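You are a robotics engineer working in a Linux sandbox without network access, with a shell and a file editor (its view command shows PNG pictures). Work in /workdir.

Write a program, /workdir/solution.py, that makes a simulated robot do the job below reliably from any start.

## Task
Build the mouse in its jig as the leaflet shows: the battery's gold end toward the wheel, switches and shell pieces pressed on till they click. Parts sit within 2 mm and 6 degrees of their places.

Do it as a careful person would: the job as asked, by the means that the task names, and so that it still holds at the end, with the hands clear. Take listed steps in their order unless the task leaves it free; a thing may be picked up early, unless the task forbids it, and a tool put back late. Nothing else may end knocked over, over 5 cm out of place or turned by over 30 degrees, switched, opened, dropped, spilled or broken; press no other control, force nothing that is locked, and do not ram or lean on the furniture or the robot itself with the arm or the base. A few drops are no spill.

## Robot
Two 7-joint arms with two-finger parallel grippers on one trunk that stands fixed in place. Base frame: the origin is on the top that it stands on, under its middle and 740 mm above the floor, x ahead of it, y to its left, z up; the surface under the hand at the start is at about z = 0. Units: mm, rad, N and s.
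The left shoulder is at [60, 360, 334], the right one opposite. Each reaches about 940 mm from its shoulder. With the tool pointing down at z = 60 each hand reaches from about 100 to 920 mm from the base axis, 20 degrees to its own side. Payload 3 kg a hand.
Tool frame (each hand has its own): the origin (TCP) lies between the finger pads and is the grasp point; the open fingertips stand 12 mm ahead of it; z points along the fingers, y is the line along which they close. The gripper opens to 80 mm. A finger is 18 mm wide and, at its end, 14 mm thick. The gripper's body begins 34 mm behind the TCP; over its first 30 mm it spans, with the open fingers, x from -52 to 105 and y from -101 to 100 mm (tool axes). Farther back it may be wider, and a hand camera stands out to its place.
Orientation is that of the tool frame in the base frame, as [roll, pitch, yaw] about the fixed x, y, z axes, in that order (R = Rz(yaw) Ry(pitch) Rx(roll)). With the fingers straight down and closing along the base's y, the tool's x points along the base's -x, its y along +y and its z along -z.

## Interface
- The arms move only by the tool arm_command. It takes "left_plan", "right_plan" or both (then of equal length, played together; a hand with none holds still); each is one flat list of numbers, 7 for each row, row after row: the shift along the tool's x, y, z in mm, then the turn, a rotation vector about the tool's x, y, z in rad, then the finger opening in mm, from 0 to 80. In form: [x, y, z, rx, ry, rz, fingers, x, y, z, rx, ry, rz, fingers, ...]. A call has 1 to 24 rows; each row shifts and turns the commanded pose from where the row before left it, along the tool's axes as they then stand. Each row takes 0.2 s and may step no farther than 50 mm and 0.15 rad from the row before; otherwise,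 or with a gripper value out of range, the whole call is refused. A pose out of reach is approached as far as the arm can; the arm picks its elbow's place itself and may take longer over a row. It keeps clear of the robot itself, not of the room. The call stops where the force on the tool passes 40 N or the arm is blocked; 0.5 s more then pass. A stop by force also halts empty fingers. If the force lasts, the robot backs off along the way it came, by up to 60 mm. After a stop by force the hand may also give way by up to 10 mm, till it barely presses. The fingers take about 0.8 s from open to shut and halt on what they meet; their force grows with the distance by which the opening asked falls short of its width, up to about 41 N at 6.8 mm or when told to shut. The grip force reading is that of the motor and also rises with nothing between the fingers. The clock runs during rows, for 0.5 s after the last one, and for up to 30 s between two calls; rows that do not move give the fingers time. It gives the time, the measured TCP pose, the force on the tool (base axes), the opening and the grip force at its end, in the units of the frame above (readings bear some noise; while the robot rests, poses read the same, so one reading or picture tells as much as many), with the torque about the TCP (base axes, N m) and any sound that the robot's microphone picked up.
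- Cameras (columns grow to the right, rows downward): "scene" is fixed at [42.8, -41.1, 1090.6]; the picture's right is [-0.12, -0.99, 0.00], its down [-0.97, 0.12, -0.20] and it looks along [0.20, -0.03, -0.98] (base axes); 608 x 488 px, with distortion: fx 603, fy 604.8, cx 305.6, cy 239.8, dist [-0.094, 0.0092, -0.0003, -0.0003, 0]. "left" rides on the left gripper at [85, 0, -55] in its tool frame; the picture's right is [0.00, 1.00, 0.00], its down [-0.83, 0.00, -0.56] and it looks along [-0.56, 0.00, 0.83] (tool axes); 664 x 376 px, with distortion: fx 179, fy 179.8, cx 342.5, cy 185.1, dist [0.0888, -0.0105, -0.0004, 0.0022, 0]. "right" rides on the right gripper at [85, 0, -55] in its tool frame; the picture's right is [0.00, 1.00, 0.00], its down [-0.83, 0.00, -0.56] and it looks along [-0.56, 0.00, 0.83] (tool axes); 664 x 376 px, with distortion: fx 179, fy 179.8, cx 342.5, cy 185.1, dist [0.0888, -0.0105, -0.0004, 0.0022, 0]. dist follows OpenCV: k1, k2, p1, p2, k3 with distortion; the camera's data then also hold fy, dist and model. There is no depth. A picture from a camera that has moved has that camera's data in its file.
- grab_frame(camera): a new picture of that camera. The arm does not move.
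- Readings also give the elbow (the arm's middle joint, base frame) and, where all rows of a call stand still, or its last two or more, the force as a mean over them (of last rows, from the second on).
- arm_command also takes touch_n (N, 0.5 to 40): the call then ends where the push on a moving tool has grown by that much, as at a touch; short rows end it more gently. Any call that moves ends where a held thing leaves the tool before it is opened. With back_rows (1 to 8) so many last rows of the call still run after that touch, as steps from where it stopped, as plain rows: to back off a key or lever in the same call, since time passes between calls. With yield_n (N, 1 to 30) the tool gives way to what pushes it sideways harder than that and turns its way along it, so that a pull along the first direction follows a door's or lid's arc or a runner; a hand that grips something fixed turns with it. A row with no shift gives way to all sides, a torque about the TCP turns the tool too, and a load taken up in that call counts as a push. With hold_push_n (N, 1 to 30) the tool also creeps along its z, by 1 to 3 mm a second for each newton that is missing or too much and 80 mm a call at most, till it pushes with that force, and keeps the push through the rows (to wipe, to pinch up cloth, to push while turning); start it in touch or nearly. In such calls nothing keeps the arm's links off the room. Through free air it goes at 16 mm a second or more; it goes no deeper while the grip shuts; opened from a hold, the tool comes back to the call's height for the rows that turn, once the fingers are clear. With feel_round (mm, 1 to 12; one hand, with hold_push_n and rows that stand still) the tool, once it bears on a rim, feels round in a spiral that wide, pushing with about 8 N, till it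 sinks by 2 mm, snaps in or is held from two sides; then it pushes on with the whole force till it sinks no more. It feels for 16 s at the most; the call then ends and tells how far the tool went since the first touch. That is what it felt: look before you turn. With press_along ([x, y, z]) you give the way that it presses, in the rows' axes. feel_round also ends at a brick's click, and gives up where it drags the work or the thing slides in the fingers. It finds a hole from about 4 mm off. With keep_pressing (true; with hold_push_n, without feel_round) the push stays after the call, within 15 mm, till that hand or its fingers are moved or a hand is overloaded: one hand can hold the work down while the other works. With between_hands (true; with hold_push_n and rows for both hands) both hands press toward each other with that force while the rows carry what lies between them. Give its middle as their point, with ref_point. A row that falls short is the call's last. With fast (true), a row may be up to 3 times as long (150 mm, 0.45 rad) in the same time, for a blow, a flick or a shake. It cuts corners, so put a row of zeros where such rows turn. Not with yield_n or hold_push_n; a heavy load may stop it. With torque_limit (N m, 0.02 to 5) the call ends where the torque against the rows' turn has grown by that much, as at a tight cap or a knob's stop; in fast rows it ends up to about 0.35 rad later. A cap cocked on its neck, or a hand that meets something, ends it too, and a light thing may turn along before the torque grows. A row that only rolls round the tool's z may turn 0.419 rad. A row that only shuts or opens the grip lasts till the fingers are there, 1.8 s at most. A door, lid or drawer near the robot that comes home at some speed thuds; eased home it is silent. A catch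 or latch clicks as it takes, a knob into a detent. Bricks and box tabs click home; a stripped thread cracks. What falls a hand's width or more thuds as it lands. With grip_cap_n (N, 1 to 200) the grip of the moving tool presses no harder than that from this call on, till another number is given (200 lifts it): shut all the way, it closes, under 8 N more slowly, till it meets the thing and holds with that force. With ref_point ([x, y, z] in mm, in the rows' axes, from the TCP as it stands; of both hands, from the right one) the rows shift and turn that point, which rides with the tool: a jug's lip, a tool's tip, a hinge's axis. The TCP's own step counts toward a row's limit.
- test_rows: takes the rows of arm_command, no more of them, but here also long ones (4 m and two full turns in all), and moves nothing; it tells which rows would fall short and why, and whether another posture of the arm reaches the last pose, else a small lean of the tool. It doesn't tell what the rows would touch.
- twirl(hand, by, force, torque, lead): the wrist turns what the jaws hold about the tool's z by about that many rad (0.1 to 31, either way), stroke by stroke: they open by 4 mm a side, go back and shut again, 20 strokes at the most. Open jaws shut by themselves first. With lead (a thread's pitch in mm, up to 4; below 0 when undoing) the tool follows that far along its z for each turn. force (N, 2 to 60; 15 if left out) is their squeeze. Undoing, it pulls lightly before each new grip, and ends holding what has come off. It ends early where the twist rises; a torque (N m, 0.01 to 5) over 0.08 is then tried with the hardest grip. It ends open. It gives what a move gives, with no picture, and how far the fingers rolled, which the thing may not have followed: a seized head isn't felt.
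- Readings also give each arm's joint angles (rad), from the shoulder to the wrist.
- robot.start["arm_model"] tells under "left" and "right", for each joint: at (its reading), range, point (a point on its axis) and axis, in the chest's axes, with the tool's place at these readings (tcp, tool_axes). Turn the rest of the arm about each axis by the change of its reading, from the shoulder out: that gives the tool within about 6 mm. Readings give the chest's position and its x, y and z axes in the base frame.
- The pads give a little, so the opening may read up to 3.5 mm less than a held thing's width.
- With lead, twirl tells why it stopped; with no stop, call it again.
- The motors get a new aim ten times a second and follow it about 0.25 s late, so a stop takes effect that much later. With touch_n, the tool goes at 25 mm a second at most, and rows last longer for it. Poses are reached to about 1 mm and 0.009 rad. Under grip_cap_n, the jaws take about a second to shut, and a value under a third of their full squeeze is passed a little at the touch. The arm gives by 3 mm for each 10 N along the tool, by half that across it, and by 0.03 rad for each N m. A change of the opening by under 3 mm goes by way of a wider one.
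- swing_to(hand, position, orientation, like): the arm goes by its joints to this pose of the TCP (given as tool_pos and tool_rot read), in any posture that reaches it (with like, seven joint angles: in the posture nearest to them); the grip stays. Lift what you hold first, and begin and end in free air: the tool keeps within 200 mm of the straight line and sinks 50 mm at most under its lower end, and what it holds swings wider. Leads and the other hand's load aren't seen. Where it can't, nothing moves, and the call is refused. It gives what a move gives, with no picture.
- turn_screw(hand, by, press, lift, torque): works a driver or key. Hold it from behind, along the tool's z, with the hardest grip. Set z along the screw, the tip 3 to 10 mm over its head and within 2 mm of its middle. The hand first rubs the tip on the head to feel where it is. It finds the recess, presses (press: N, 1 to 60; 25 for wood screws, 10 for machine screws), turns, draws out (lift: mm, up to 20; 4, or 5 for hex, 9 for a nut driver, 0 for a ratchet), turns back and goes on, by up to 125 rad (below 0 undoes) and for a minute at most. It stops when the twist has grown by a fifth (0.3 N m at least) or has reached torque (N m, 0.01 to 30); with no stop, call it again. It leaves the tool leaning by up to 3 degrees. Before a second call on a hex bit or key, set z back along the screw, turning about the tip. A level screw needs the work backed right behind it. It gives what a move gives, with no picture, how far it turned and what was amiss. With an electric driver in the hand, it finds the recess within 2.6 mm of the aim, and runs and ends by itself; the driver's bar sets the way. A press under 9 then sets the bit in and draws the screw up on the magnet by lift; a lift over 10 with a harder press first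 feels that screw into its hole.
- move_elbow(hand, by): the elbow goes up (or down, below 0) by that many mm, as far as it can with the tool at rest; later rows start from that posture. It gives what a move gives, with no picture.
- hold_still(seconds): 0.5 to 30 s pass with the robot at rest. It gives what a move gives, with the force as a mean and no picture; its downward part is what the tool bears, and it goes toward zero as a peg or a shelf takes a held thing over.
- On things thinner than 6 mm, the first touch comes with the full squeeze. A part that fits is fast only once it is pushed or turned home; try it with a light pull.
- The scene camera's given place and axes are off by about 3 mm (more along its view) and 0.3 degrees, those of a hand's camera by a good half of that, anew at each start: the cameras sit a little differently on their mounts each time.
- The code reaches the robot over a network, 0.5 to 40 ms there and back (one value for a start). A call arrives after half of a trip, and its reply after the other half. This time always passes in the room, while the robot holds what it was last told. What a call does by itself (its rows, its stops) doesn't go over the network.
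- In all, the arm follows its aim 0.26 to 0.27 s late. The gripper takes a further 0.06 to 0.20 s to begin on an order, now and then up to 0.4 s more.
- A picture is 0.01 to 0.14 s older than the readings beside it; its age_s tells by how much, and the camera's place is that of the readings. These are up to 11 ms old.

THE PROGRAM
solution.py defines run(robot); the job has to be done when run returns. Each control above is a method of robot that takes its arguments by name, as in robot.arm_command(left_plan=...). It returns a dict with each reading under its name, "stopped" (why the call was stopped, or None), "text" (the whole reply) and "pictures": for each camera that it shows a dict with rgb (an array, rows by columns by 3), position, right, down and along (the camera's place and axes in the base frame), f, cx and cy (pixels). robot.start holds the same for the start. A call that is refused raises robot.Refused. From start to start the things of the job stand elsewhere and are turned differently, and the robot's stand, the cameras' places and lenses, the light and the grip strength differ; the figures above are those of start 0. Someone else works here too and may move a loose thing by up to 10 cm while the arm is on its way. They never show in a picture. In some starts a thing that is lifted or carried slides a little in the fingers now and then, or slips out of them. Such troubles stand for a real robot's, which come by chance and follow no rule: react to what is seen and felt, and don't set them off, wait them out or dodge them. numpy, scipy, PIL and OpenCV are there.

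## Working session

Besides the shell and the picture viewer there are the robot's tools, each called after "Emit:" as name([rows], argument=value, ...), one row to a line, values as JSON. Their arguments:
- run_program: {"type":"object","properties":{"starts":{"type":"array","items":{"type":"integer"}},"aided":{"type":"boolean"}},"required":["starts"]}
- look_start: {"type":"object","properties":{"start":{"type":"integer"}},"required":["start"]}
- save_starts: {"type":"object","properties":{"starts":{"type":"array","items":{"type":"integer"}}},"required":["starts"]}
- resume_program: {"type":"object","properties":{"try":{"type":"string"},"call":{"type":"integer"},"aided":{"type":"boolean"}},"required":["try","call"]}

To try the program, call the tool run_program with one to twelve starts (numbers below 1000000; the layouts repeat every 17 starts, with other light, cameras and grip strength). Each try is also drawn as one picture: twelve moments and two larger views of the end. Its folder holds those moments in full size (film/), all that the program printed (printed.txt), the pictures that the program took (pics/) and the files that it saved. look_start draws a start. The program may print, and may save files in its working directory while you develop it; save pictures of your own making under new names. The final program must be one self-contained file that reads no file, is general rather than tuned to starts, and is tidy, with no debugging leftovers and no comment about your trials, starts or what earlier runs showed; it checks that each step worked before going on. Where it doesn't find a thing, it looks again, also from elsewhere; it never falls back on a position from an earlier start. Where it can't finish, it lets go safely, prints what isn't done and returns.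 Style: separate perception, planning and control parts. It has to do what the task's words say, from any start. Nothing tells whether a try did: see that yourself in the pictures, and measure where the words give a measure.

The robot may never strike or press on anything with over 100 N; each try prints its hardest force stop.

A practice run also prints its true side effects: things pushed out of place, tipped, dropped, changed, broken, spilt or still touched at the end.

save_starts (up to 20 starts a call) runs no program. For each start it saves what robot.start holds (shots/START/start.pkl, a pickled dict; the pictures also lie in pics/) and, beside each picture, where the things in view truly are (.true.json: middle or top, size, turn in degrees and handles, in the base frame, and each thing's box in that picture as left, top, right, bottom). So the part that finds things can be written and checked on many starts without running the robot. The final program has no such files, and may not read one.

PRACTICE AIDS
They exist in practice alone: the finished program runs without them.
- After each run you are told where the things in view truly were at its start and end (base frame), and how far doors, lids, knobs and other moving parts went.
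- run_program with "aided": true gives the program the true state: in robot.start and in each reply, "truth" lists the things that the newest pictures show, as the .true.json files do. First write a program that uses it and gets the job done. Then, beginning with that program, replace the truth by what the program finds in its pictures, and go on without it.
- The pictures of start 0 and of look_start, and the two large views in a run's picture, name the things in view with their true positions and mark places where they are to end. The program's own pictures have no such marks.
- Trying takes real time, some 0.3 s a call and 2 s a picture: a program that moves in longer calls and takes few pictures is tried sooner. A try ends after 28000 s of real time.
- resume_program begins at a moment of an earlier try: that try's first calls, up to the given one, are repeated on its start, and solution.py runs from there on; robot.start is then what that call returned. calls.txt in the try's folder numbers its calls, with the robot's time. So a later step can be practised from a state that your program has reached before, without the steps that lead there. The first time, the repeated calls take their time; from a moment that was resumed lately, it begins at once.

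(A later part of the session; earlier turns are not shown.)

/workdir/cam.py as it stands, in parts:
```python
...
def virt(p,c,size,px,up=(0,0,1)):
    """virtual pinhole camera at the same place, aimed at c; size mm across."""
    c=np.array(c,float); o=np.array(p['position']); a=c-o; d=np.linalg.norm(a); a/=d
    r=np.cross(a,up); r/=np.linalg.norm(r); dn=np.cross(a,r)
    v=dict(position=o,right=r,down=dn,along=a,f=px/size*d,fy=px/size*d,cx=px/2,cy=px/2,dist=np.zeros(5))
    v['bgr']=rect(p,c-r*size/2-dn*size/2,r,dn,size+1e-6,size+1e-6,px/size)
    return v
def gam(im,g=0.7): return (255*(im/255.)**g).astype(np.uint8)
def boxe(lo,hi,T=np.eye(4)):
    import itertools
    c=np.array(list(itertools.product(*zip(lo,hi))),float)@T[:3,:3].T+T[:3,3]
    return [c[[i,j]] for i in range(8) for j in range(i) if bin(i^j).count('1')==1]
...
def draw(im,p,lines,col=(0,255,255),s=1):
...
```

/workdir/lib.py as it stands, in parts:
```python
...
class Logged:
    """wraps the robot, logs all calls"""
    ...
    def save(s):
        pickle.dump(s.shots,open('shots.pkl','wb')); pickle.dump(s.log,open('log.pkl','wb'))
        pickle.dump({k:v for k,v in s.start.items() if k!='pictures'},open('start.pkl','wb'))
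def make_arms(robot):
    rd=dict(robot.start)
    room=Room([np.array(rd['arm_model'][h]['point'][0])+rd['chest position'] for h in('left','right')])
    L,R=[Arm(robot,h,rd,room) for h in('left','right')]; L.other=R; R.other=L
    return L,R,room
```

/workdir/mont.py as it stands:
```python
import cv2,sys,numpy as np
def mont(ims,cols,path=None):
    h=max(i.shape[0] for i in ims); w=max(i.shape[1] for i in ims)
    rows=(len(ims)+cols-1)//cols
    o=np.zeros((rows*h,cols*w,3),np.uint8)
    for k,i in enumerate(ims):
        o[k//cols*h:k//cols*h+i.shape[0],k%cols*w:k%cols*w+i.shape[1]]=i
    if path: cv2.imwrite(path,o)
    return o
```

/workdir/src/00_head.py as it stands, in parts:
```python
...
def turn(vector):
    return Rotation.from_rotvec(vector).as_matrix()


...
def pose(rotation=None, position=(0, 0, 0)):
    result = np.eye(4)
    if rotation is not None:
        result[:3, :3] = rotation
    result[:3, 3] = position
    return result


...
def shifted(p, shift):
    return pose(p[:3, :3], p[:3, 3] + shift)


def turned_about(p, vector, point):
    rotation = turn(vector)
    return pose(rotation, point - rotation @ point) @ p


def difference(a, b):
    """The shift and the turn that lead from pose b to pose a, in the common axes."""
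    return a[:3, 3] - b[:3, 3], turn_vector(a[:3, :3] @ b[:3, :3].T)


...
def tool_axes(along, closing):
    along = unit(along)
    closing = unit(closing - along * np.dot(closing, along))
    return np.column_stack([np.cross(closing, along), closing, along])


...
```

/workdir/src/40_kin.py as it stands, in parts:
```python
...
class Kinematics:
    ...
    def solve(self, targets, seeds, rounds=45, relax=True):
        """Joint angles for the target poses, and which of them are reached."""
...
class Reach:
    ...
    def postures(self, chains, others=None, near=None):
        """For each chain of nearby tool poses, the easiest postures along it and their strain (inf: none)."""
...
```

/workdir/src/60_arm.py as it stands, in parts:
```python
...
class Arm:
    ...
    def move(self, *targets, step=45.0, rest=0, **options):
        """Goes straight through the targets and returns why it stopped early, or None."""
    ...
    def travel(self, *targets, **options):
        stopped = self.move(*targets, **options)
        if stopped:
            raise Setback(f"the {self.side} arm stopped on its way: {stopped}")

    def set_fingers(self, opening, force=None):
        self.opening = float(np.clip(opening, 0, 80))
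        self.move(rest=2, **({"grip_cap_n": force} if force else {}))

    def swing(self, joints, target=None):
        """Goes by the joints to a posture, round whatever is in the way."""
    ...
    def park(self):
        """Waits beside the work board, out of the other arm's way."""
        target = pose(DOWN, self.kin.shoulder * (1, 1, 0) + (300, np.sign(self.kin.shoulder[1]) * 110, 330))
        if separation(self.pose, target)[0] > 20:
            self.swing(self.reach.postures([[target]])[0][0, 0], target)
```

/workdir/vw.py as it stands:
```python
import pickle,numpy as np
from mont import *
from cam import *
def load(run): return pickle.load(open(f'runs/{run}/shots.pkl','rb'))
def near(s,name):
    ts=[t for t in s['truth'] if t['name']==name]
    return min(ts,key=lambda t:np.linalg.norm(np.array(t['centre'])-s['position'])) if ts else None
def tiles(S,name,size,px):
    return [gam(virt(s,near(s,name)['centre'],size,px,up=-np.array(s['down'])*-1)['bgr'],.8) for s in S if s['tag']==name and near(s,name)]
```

View /workdir/v/a.png

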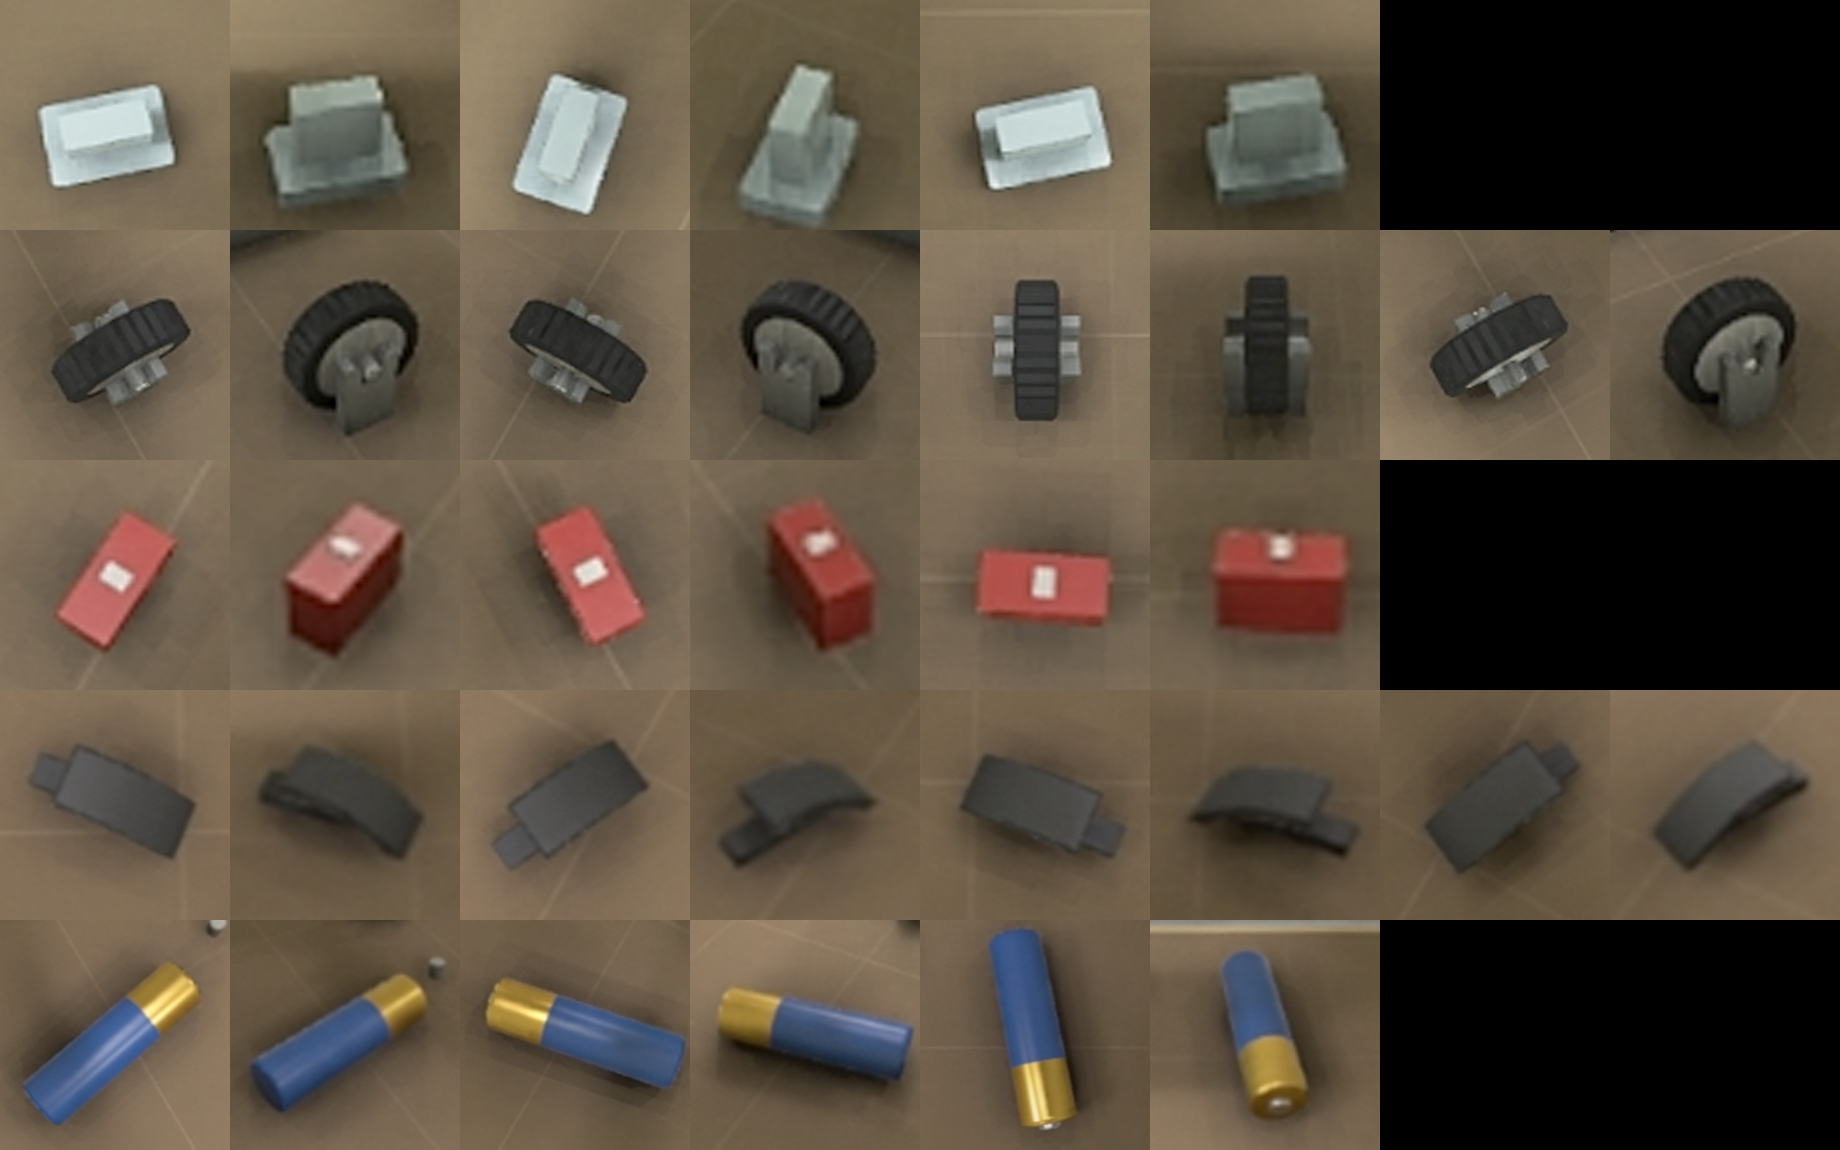

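View /workdir/v/b.png

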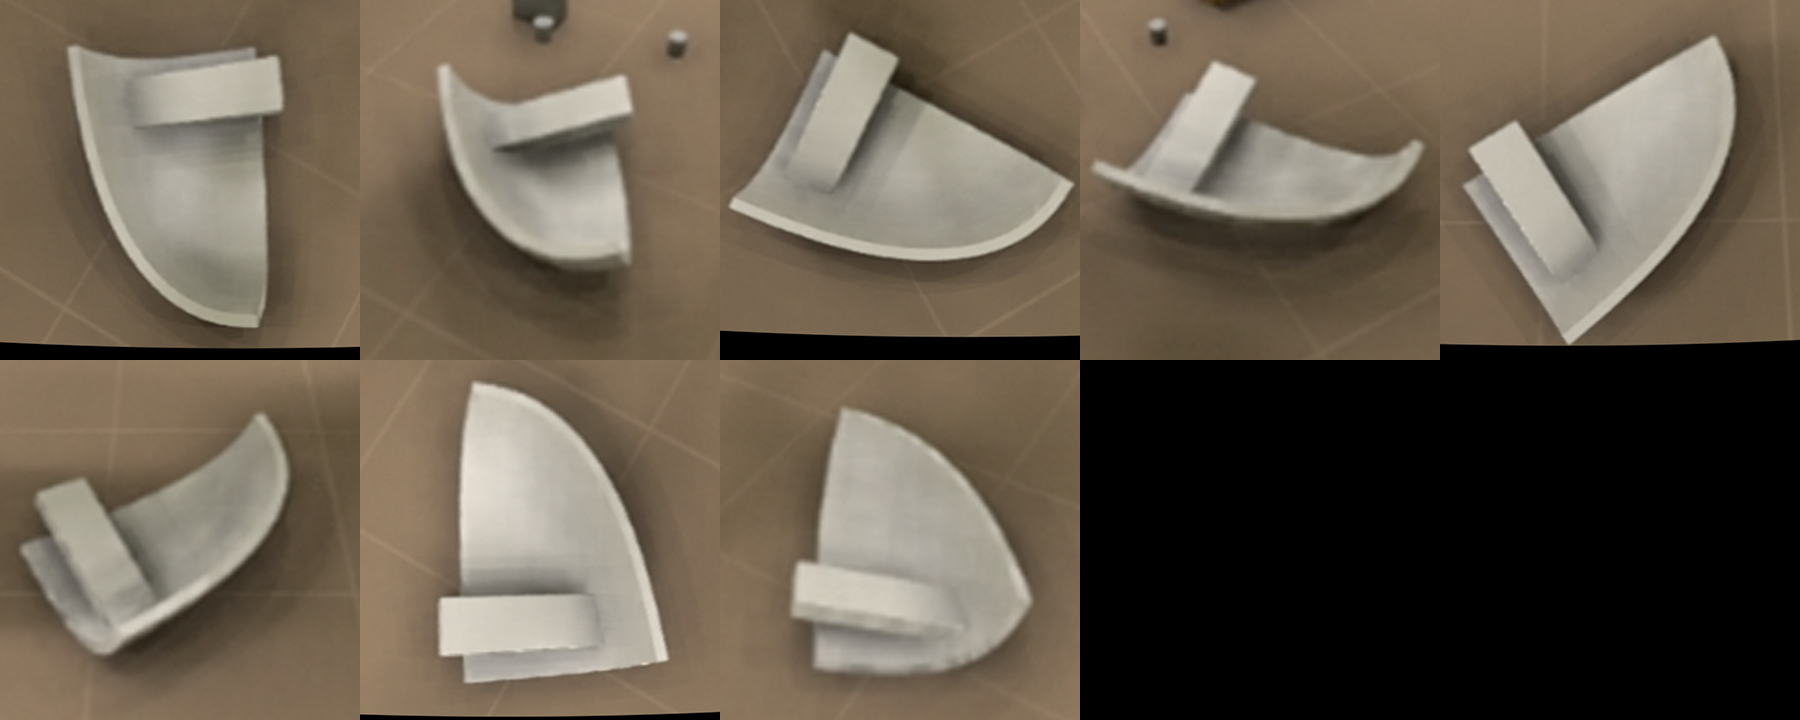

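```bash
cd /workdir; cat >> lib.py <<'E'
def dev_start(robot):
    L,R,room=make_arms(robot)
    for a in (L,R):
        p=a.pose; a.move(pose(DOWN,[p[0,3],p[1,3],max(340,p[2,3])]),pose(DOWN,[min(p[0,3],450),p[1,3],max(340,p[2,3])]))
    for a in sorted((L,R),key=lambda a:-a.pose[1,3]*np.sign(a.kin.shoulder[1])): a.park()
    return L,R,room
def goto(a,*chain):
    q,c=a.reach.postures([chain[::-1]],a.other.balls,a.joints)
    if not np.isfinite(c[0]): print('unreachable',chain[-1][:3,3]); return False
    a.swing(q[0,-1],chain[0])
    if len(chain)>1: a.travel(*chain[1:],rest=1)
    return True
E
cat > solution.py <<'E'
import sys; sys.path.insert(0,'/workdir')
from lib import *
def run(robot):
    robot=Logged(robot)
    try: go(robot)
    finally: robot.save()
def go(robot):
    L,R,room=dev_start(robot)
    room.leaflet_foot=pose(None,(526,-35,0))
    def snap(c,tag): robot.tag=tag; robot.grab_frame(camera=c)
    P=np.array([400,60,200.])
    for closing in (X,-X,Z):
        T=pose(tool_axes(Y,closing),P)
        if not goto(R,shifted(T,-Y*40),T): continue
        R.set_fingers(20)
        V=pose(turn(Z*np.pi/2)@DOWN,P+(0,100,25))
        goto(L,shifted(V,Y*60),V); snap('left','finger')
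        for d in ((50,0,0),(-50,0,0),(0,40,-20),(0,0,100)):
            L.move(shifted(V,np.array(d)),rest=1); snap('left','finger')
        snap('right','own')
        L.move(shifted(V,Y*100))
    T=pose(tool_axes(Y,-X),P); print(T)
    goto(R,shifted(T,-Y*40),T); R.set_fingers(0); snap('right','own'); print(R.width)
    L.set_fingers(9)
    V=pose(DOWN,P+(0,8,25))
    goto(L,shifted(V,Z*100),shifted(V,Z*40))
    for z in (30,20,10,5,0):
        print(z,L.move(shifted(V,Z*z),touch_n=3),L.pose[:3,3]-P,L.force)
    snap('left','near');snap('right','near'); snap('scene','near')
    L.move(shifted(V,Z*100)); L.park(); R.park()
    T=pose(DOWN,(300,-35,90)); goto(R,shifted(T,Z*50),T)
    rng=np.random.default_rng(0)
    for mode in ('up3','rand3','swing'):
        E=[]
        for k in range(14):
            G=shifted(T,rng.uniform(-2,2,3))
            if mode=='up3': R.move(shifted(G,Z*5),G)
            if mode=='rand3': R.move(turned_about(shifted(G,rng.normal(0,5,3)),rng.normal(0,.03,3),G[:3,3]),G)
            if mode=='swing': R.swing(R.kin.solve(G,[R.joints],10,False)[0][0],G)
            E.append(np.r_[difference(R.pose,G)])
        print(mode,np.mean(E,0),np.std(E,0))
E
```

```text
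(no output)
```

Emit:
run_program(starts=[12], aided=true)

```text
start 12: the program ran to its end; ended at 115 s after 114 calls; force stops 0; side effects: none; picture: runs/006_start12/film.png
truly, at the start (base frame, mm): sensor lens middle [385.0, -224.0, 20.0], turned -85.0 degrees; mouse circuit board middle [449.0, -22.0, 21.0], turned 170.0 degrees; steel weight middle [335.0, -122.0, 19.0], turned 129.0 degrees; steel weight middle [210.0, -266.0, 19.0], turned -4.0 degrees; scroll wheel middle [305.0, 50.0, 26.0], turned -90.0 degrees; mouse battery middle [374.0, -288.0, 19.0], turned -153.0 degrees; red microswitch middle [382.0, -10.0, 17.0], turned -93.0 degrees; red microswitch middle [372.0, 138.0, 17.0], turned -166.0 degrees; nose strip middle [146.0, -128.0, 4.0], turned 54.0 degrees; orange speed key middle [155.0, -24.0, 2.0], turned -156.0 degrees; left mouse button middle [486.0, 121.0, 20.0], turned -1.0 degrees; right mouse button middle [209.0, 71.0, 20.0], turned 44.0 degrees; teal palm cover middle [260.0, 232.0, 28.0], turned 101.0 degrees; mouse leaflet middle [625.0, -35.0, 133.0], turned -90.0 degrees; brown work board middle [350.0, -35.0, 15.0], turned -90.0 degrees; grey mouse base middle [300.0, -35.0, 19.0], turned -90.0 degrees
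truly, at the end (base frame, mm): sensor lens middle [385.0, -224.0, 20.0], turned -85.0 degrees; mouse circuit board middle [449.0, -22.0, 21.0], turned 170.0 degrees; steel weight middle [335.0, -122.0, 19.0], turned 129.0 degrees; steel weight middle [210.0, -266.0, 19.0], turned -4.0 degrees; scroll wheel middle [305.0, 50.0, 26.0], turned -90.0 degrees; mouse battery middle [374.0, -288.0, 19.0], turned -153.0 degrees; red microswitch middle [382.0, -10.0, 17.0], turned -93.0 degrees; red microswitch middle [372.0, 138.0, 17.0], turned -166.0 degrees; nose strip middle [146.0, -128.0, 4.0], turned 54.0 degrees; orange speed key middle [155.0, -24.0, 2.0], turned -156.0 degrees; left mouse button middle [486.0, 121.0, 20.0], turned -1.0 degrees; right mouse button middle [209.0, 71.0, 20.0], turned 44.0 degrees; teal palm cover middle [260.0, 232.0, 28.0], turned 101.0 degrees; grey mouse base middle [300.0, -35.0, 19.0], turned -90.0 degrees; brown work board middle [350.0, -35.0, 15.0], turned -90.0 degrees; mouse leaflet middle [625.0, -35.0, 133.0], turned -90.0 degrees
solution.py:14: UserWarning: Gimbal lock detected. Setting third angle to zero since it is not possible to uniquely determine all angles.
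  if not goto(R,shifted(T,-Y*40),T): continue
[[  0.  -1.   0. 400.]
 [  0.  -0.   1.  60.]
 [ -1.  -0.   0. 200.]
 [  0.   0.   0.   1.]]
solution.py:23: UserWarning: Gimbal lock detected. Setting third angle to zero since it is not possible to uniquely determine all angles.
  goto(R,shifted(T,-Y*40),T); R.set_fingers(0); snap('right','own'); print(R.width)
0.2
30 None [-1.9  7.4 55.3] [ 0.6  0.5 -0.6]
20 None [-2.   6.4 45.2] [ 1.7  0.  -0.5]
10 None [-1.6  7.5 35.7] [-0.1  0.3 -0.3]
5 None [-0.8  7.  29.5] [-0.2  0.4  0.9]
0 None [-0.5  7.7 25. ] [0.2 0.1 0. ]
up3 [-0.258 -0.289  0.037  0.002  0.003  0.002] [0.491 0.656 0.768 0.    0.    0.   ]
rand3 [ 0.655  0.382  0.566  0.    -0.001  0.001] [0.654 0.874 1.062 0.002 0.002 0.003]
swing [-0.036 -0.005 -0.102 -0.002 -0.     0.   ] [0.258 0.341 0.296 0.    0.    0.   ]
```

```bash
cd /workdir; python3 -c "
from vw import *
import dev
S=load('006_start12')
o=[]
F=[s for s in S if s['tag']=='finger']; print(len(F))
for k in (0,1,3,5,10,11,12,13):
    if k>=len(F): continue
    s=F[k]
    T=dev.pose(s['read'],'right'); w=s['read']['right_grip_width']/2
    v=virt(s,T[:3,3]-T[:3,2]*12,80,460,up=(0,-1,0))
    im=gam(v['bgr'],.55)
    draw(im,v,boxe((-9,w,-9),(9,w+14,12),T))
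    o.append(im)
mont(o,4,'v/a.png')
"
```

```text
15
```

View /workdir/v/a.png

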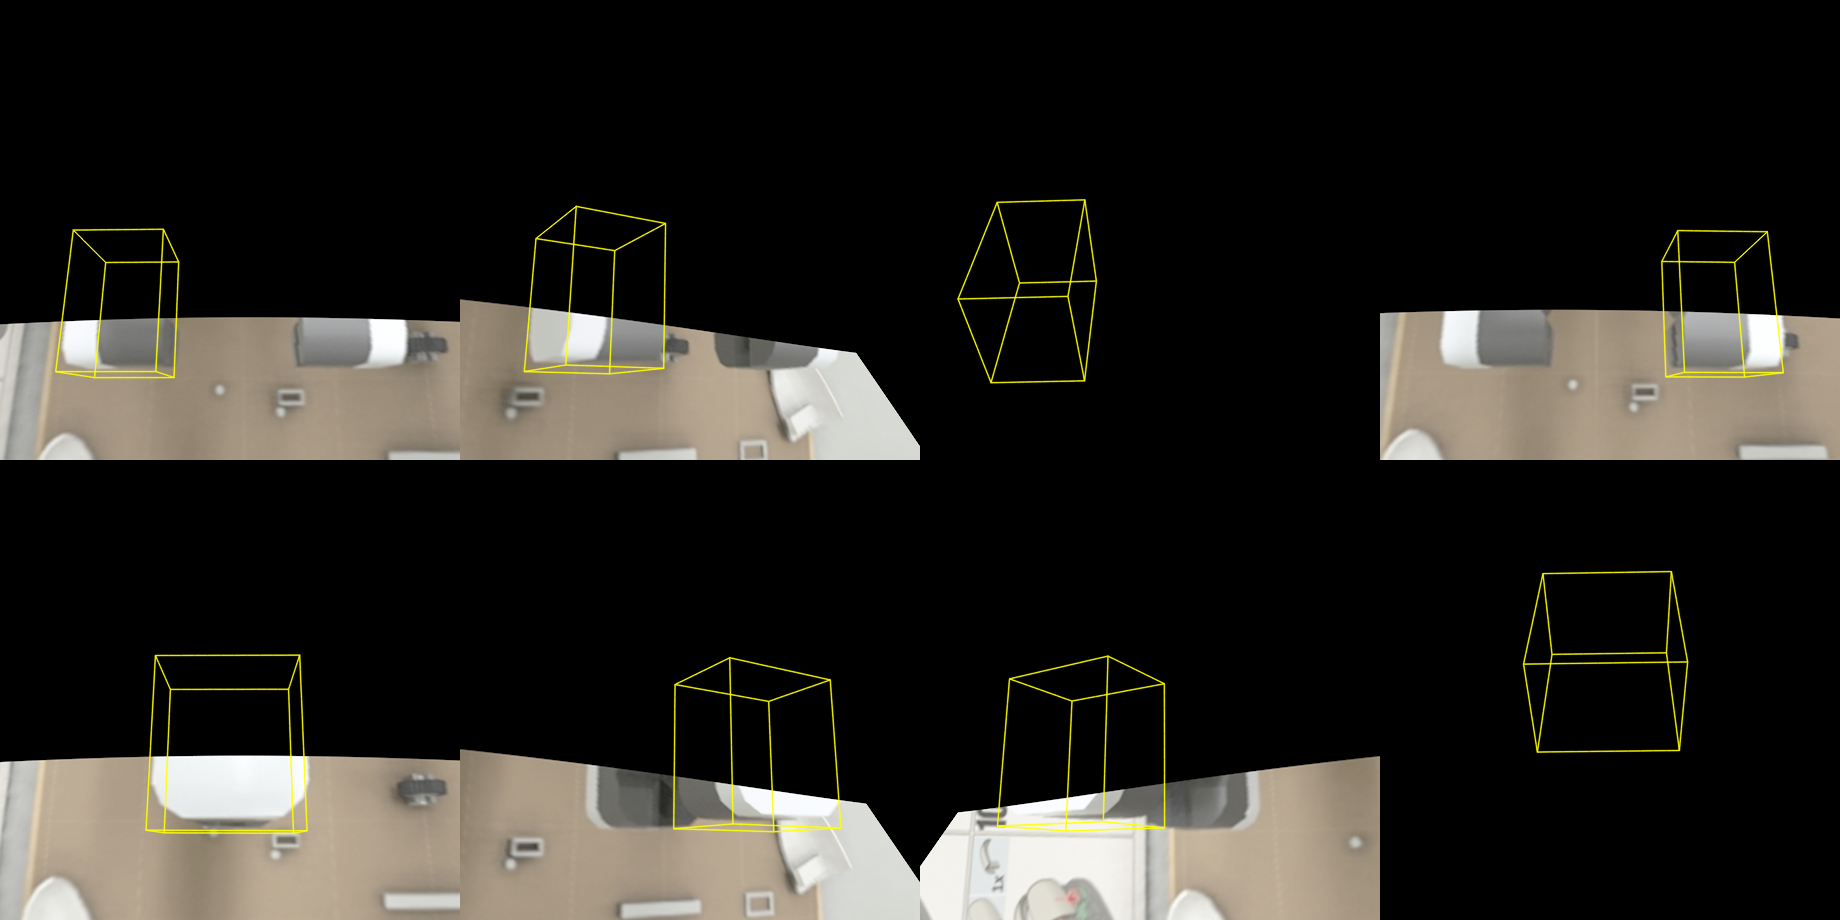

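```bash
cd /workdir; python3 -c "
from vw import *
import dev
S=load('006_start12')
o=[]
F=[s for s in S if s['tag']=='finger']
N=[s for s in S if s['tag']=='near'];O=[s for s in S if s['tag']=='own']
A=load('004_start0')
for s,h,sz in ((F[4],'right',70),(F[14],'right',70),(N[0],'right',70),(N[1],'left',70),(O[0],'right',60),(O[-1],'right',60),(A[-2],'right',70),(A[12],'right',-1)):
    T=dev.pose(s['read'],h); w=s['read'][h+'_grip_width']/2
    v=virt(s,T[:3,3]-T[:3,2]*8,sz,460,up=s['down']) if sz>0 else virt(s,T[:3,3]+T[:3,1]*42,36,460,up=s['down'])
    im=gam(v['bgr'],.5)
    if sz>0: draw(im,v,boxe((-9,w,-9),(9,w+14,12),T))
    o.append(im)
mont(o,4,'v/a.png')
"
```

```text
(no output)
```

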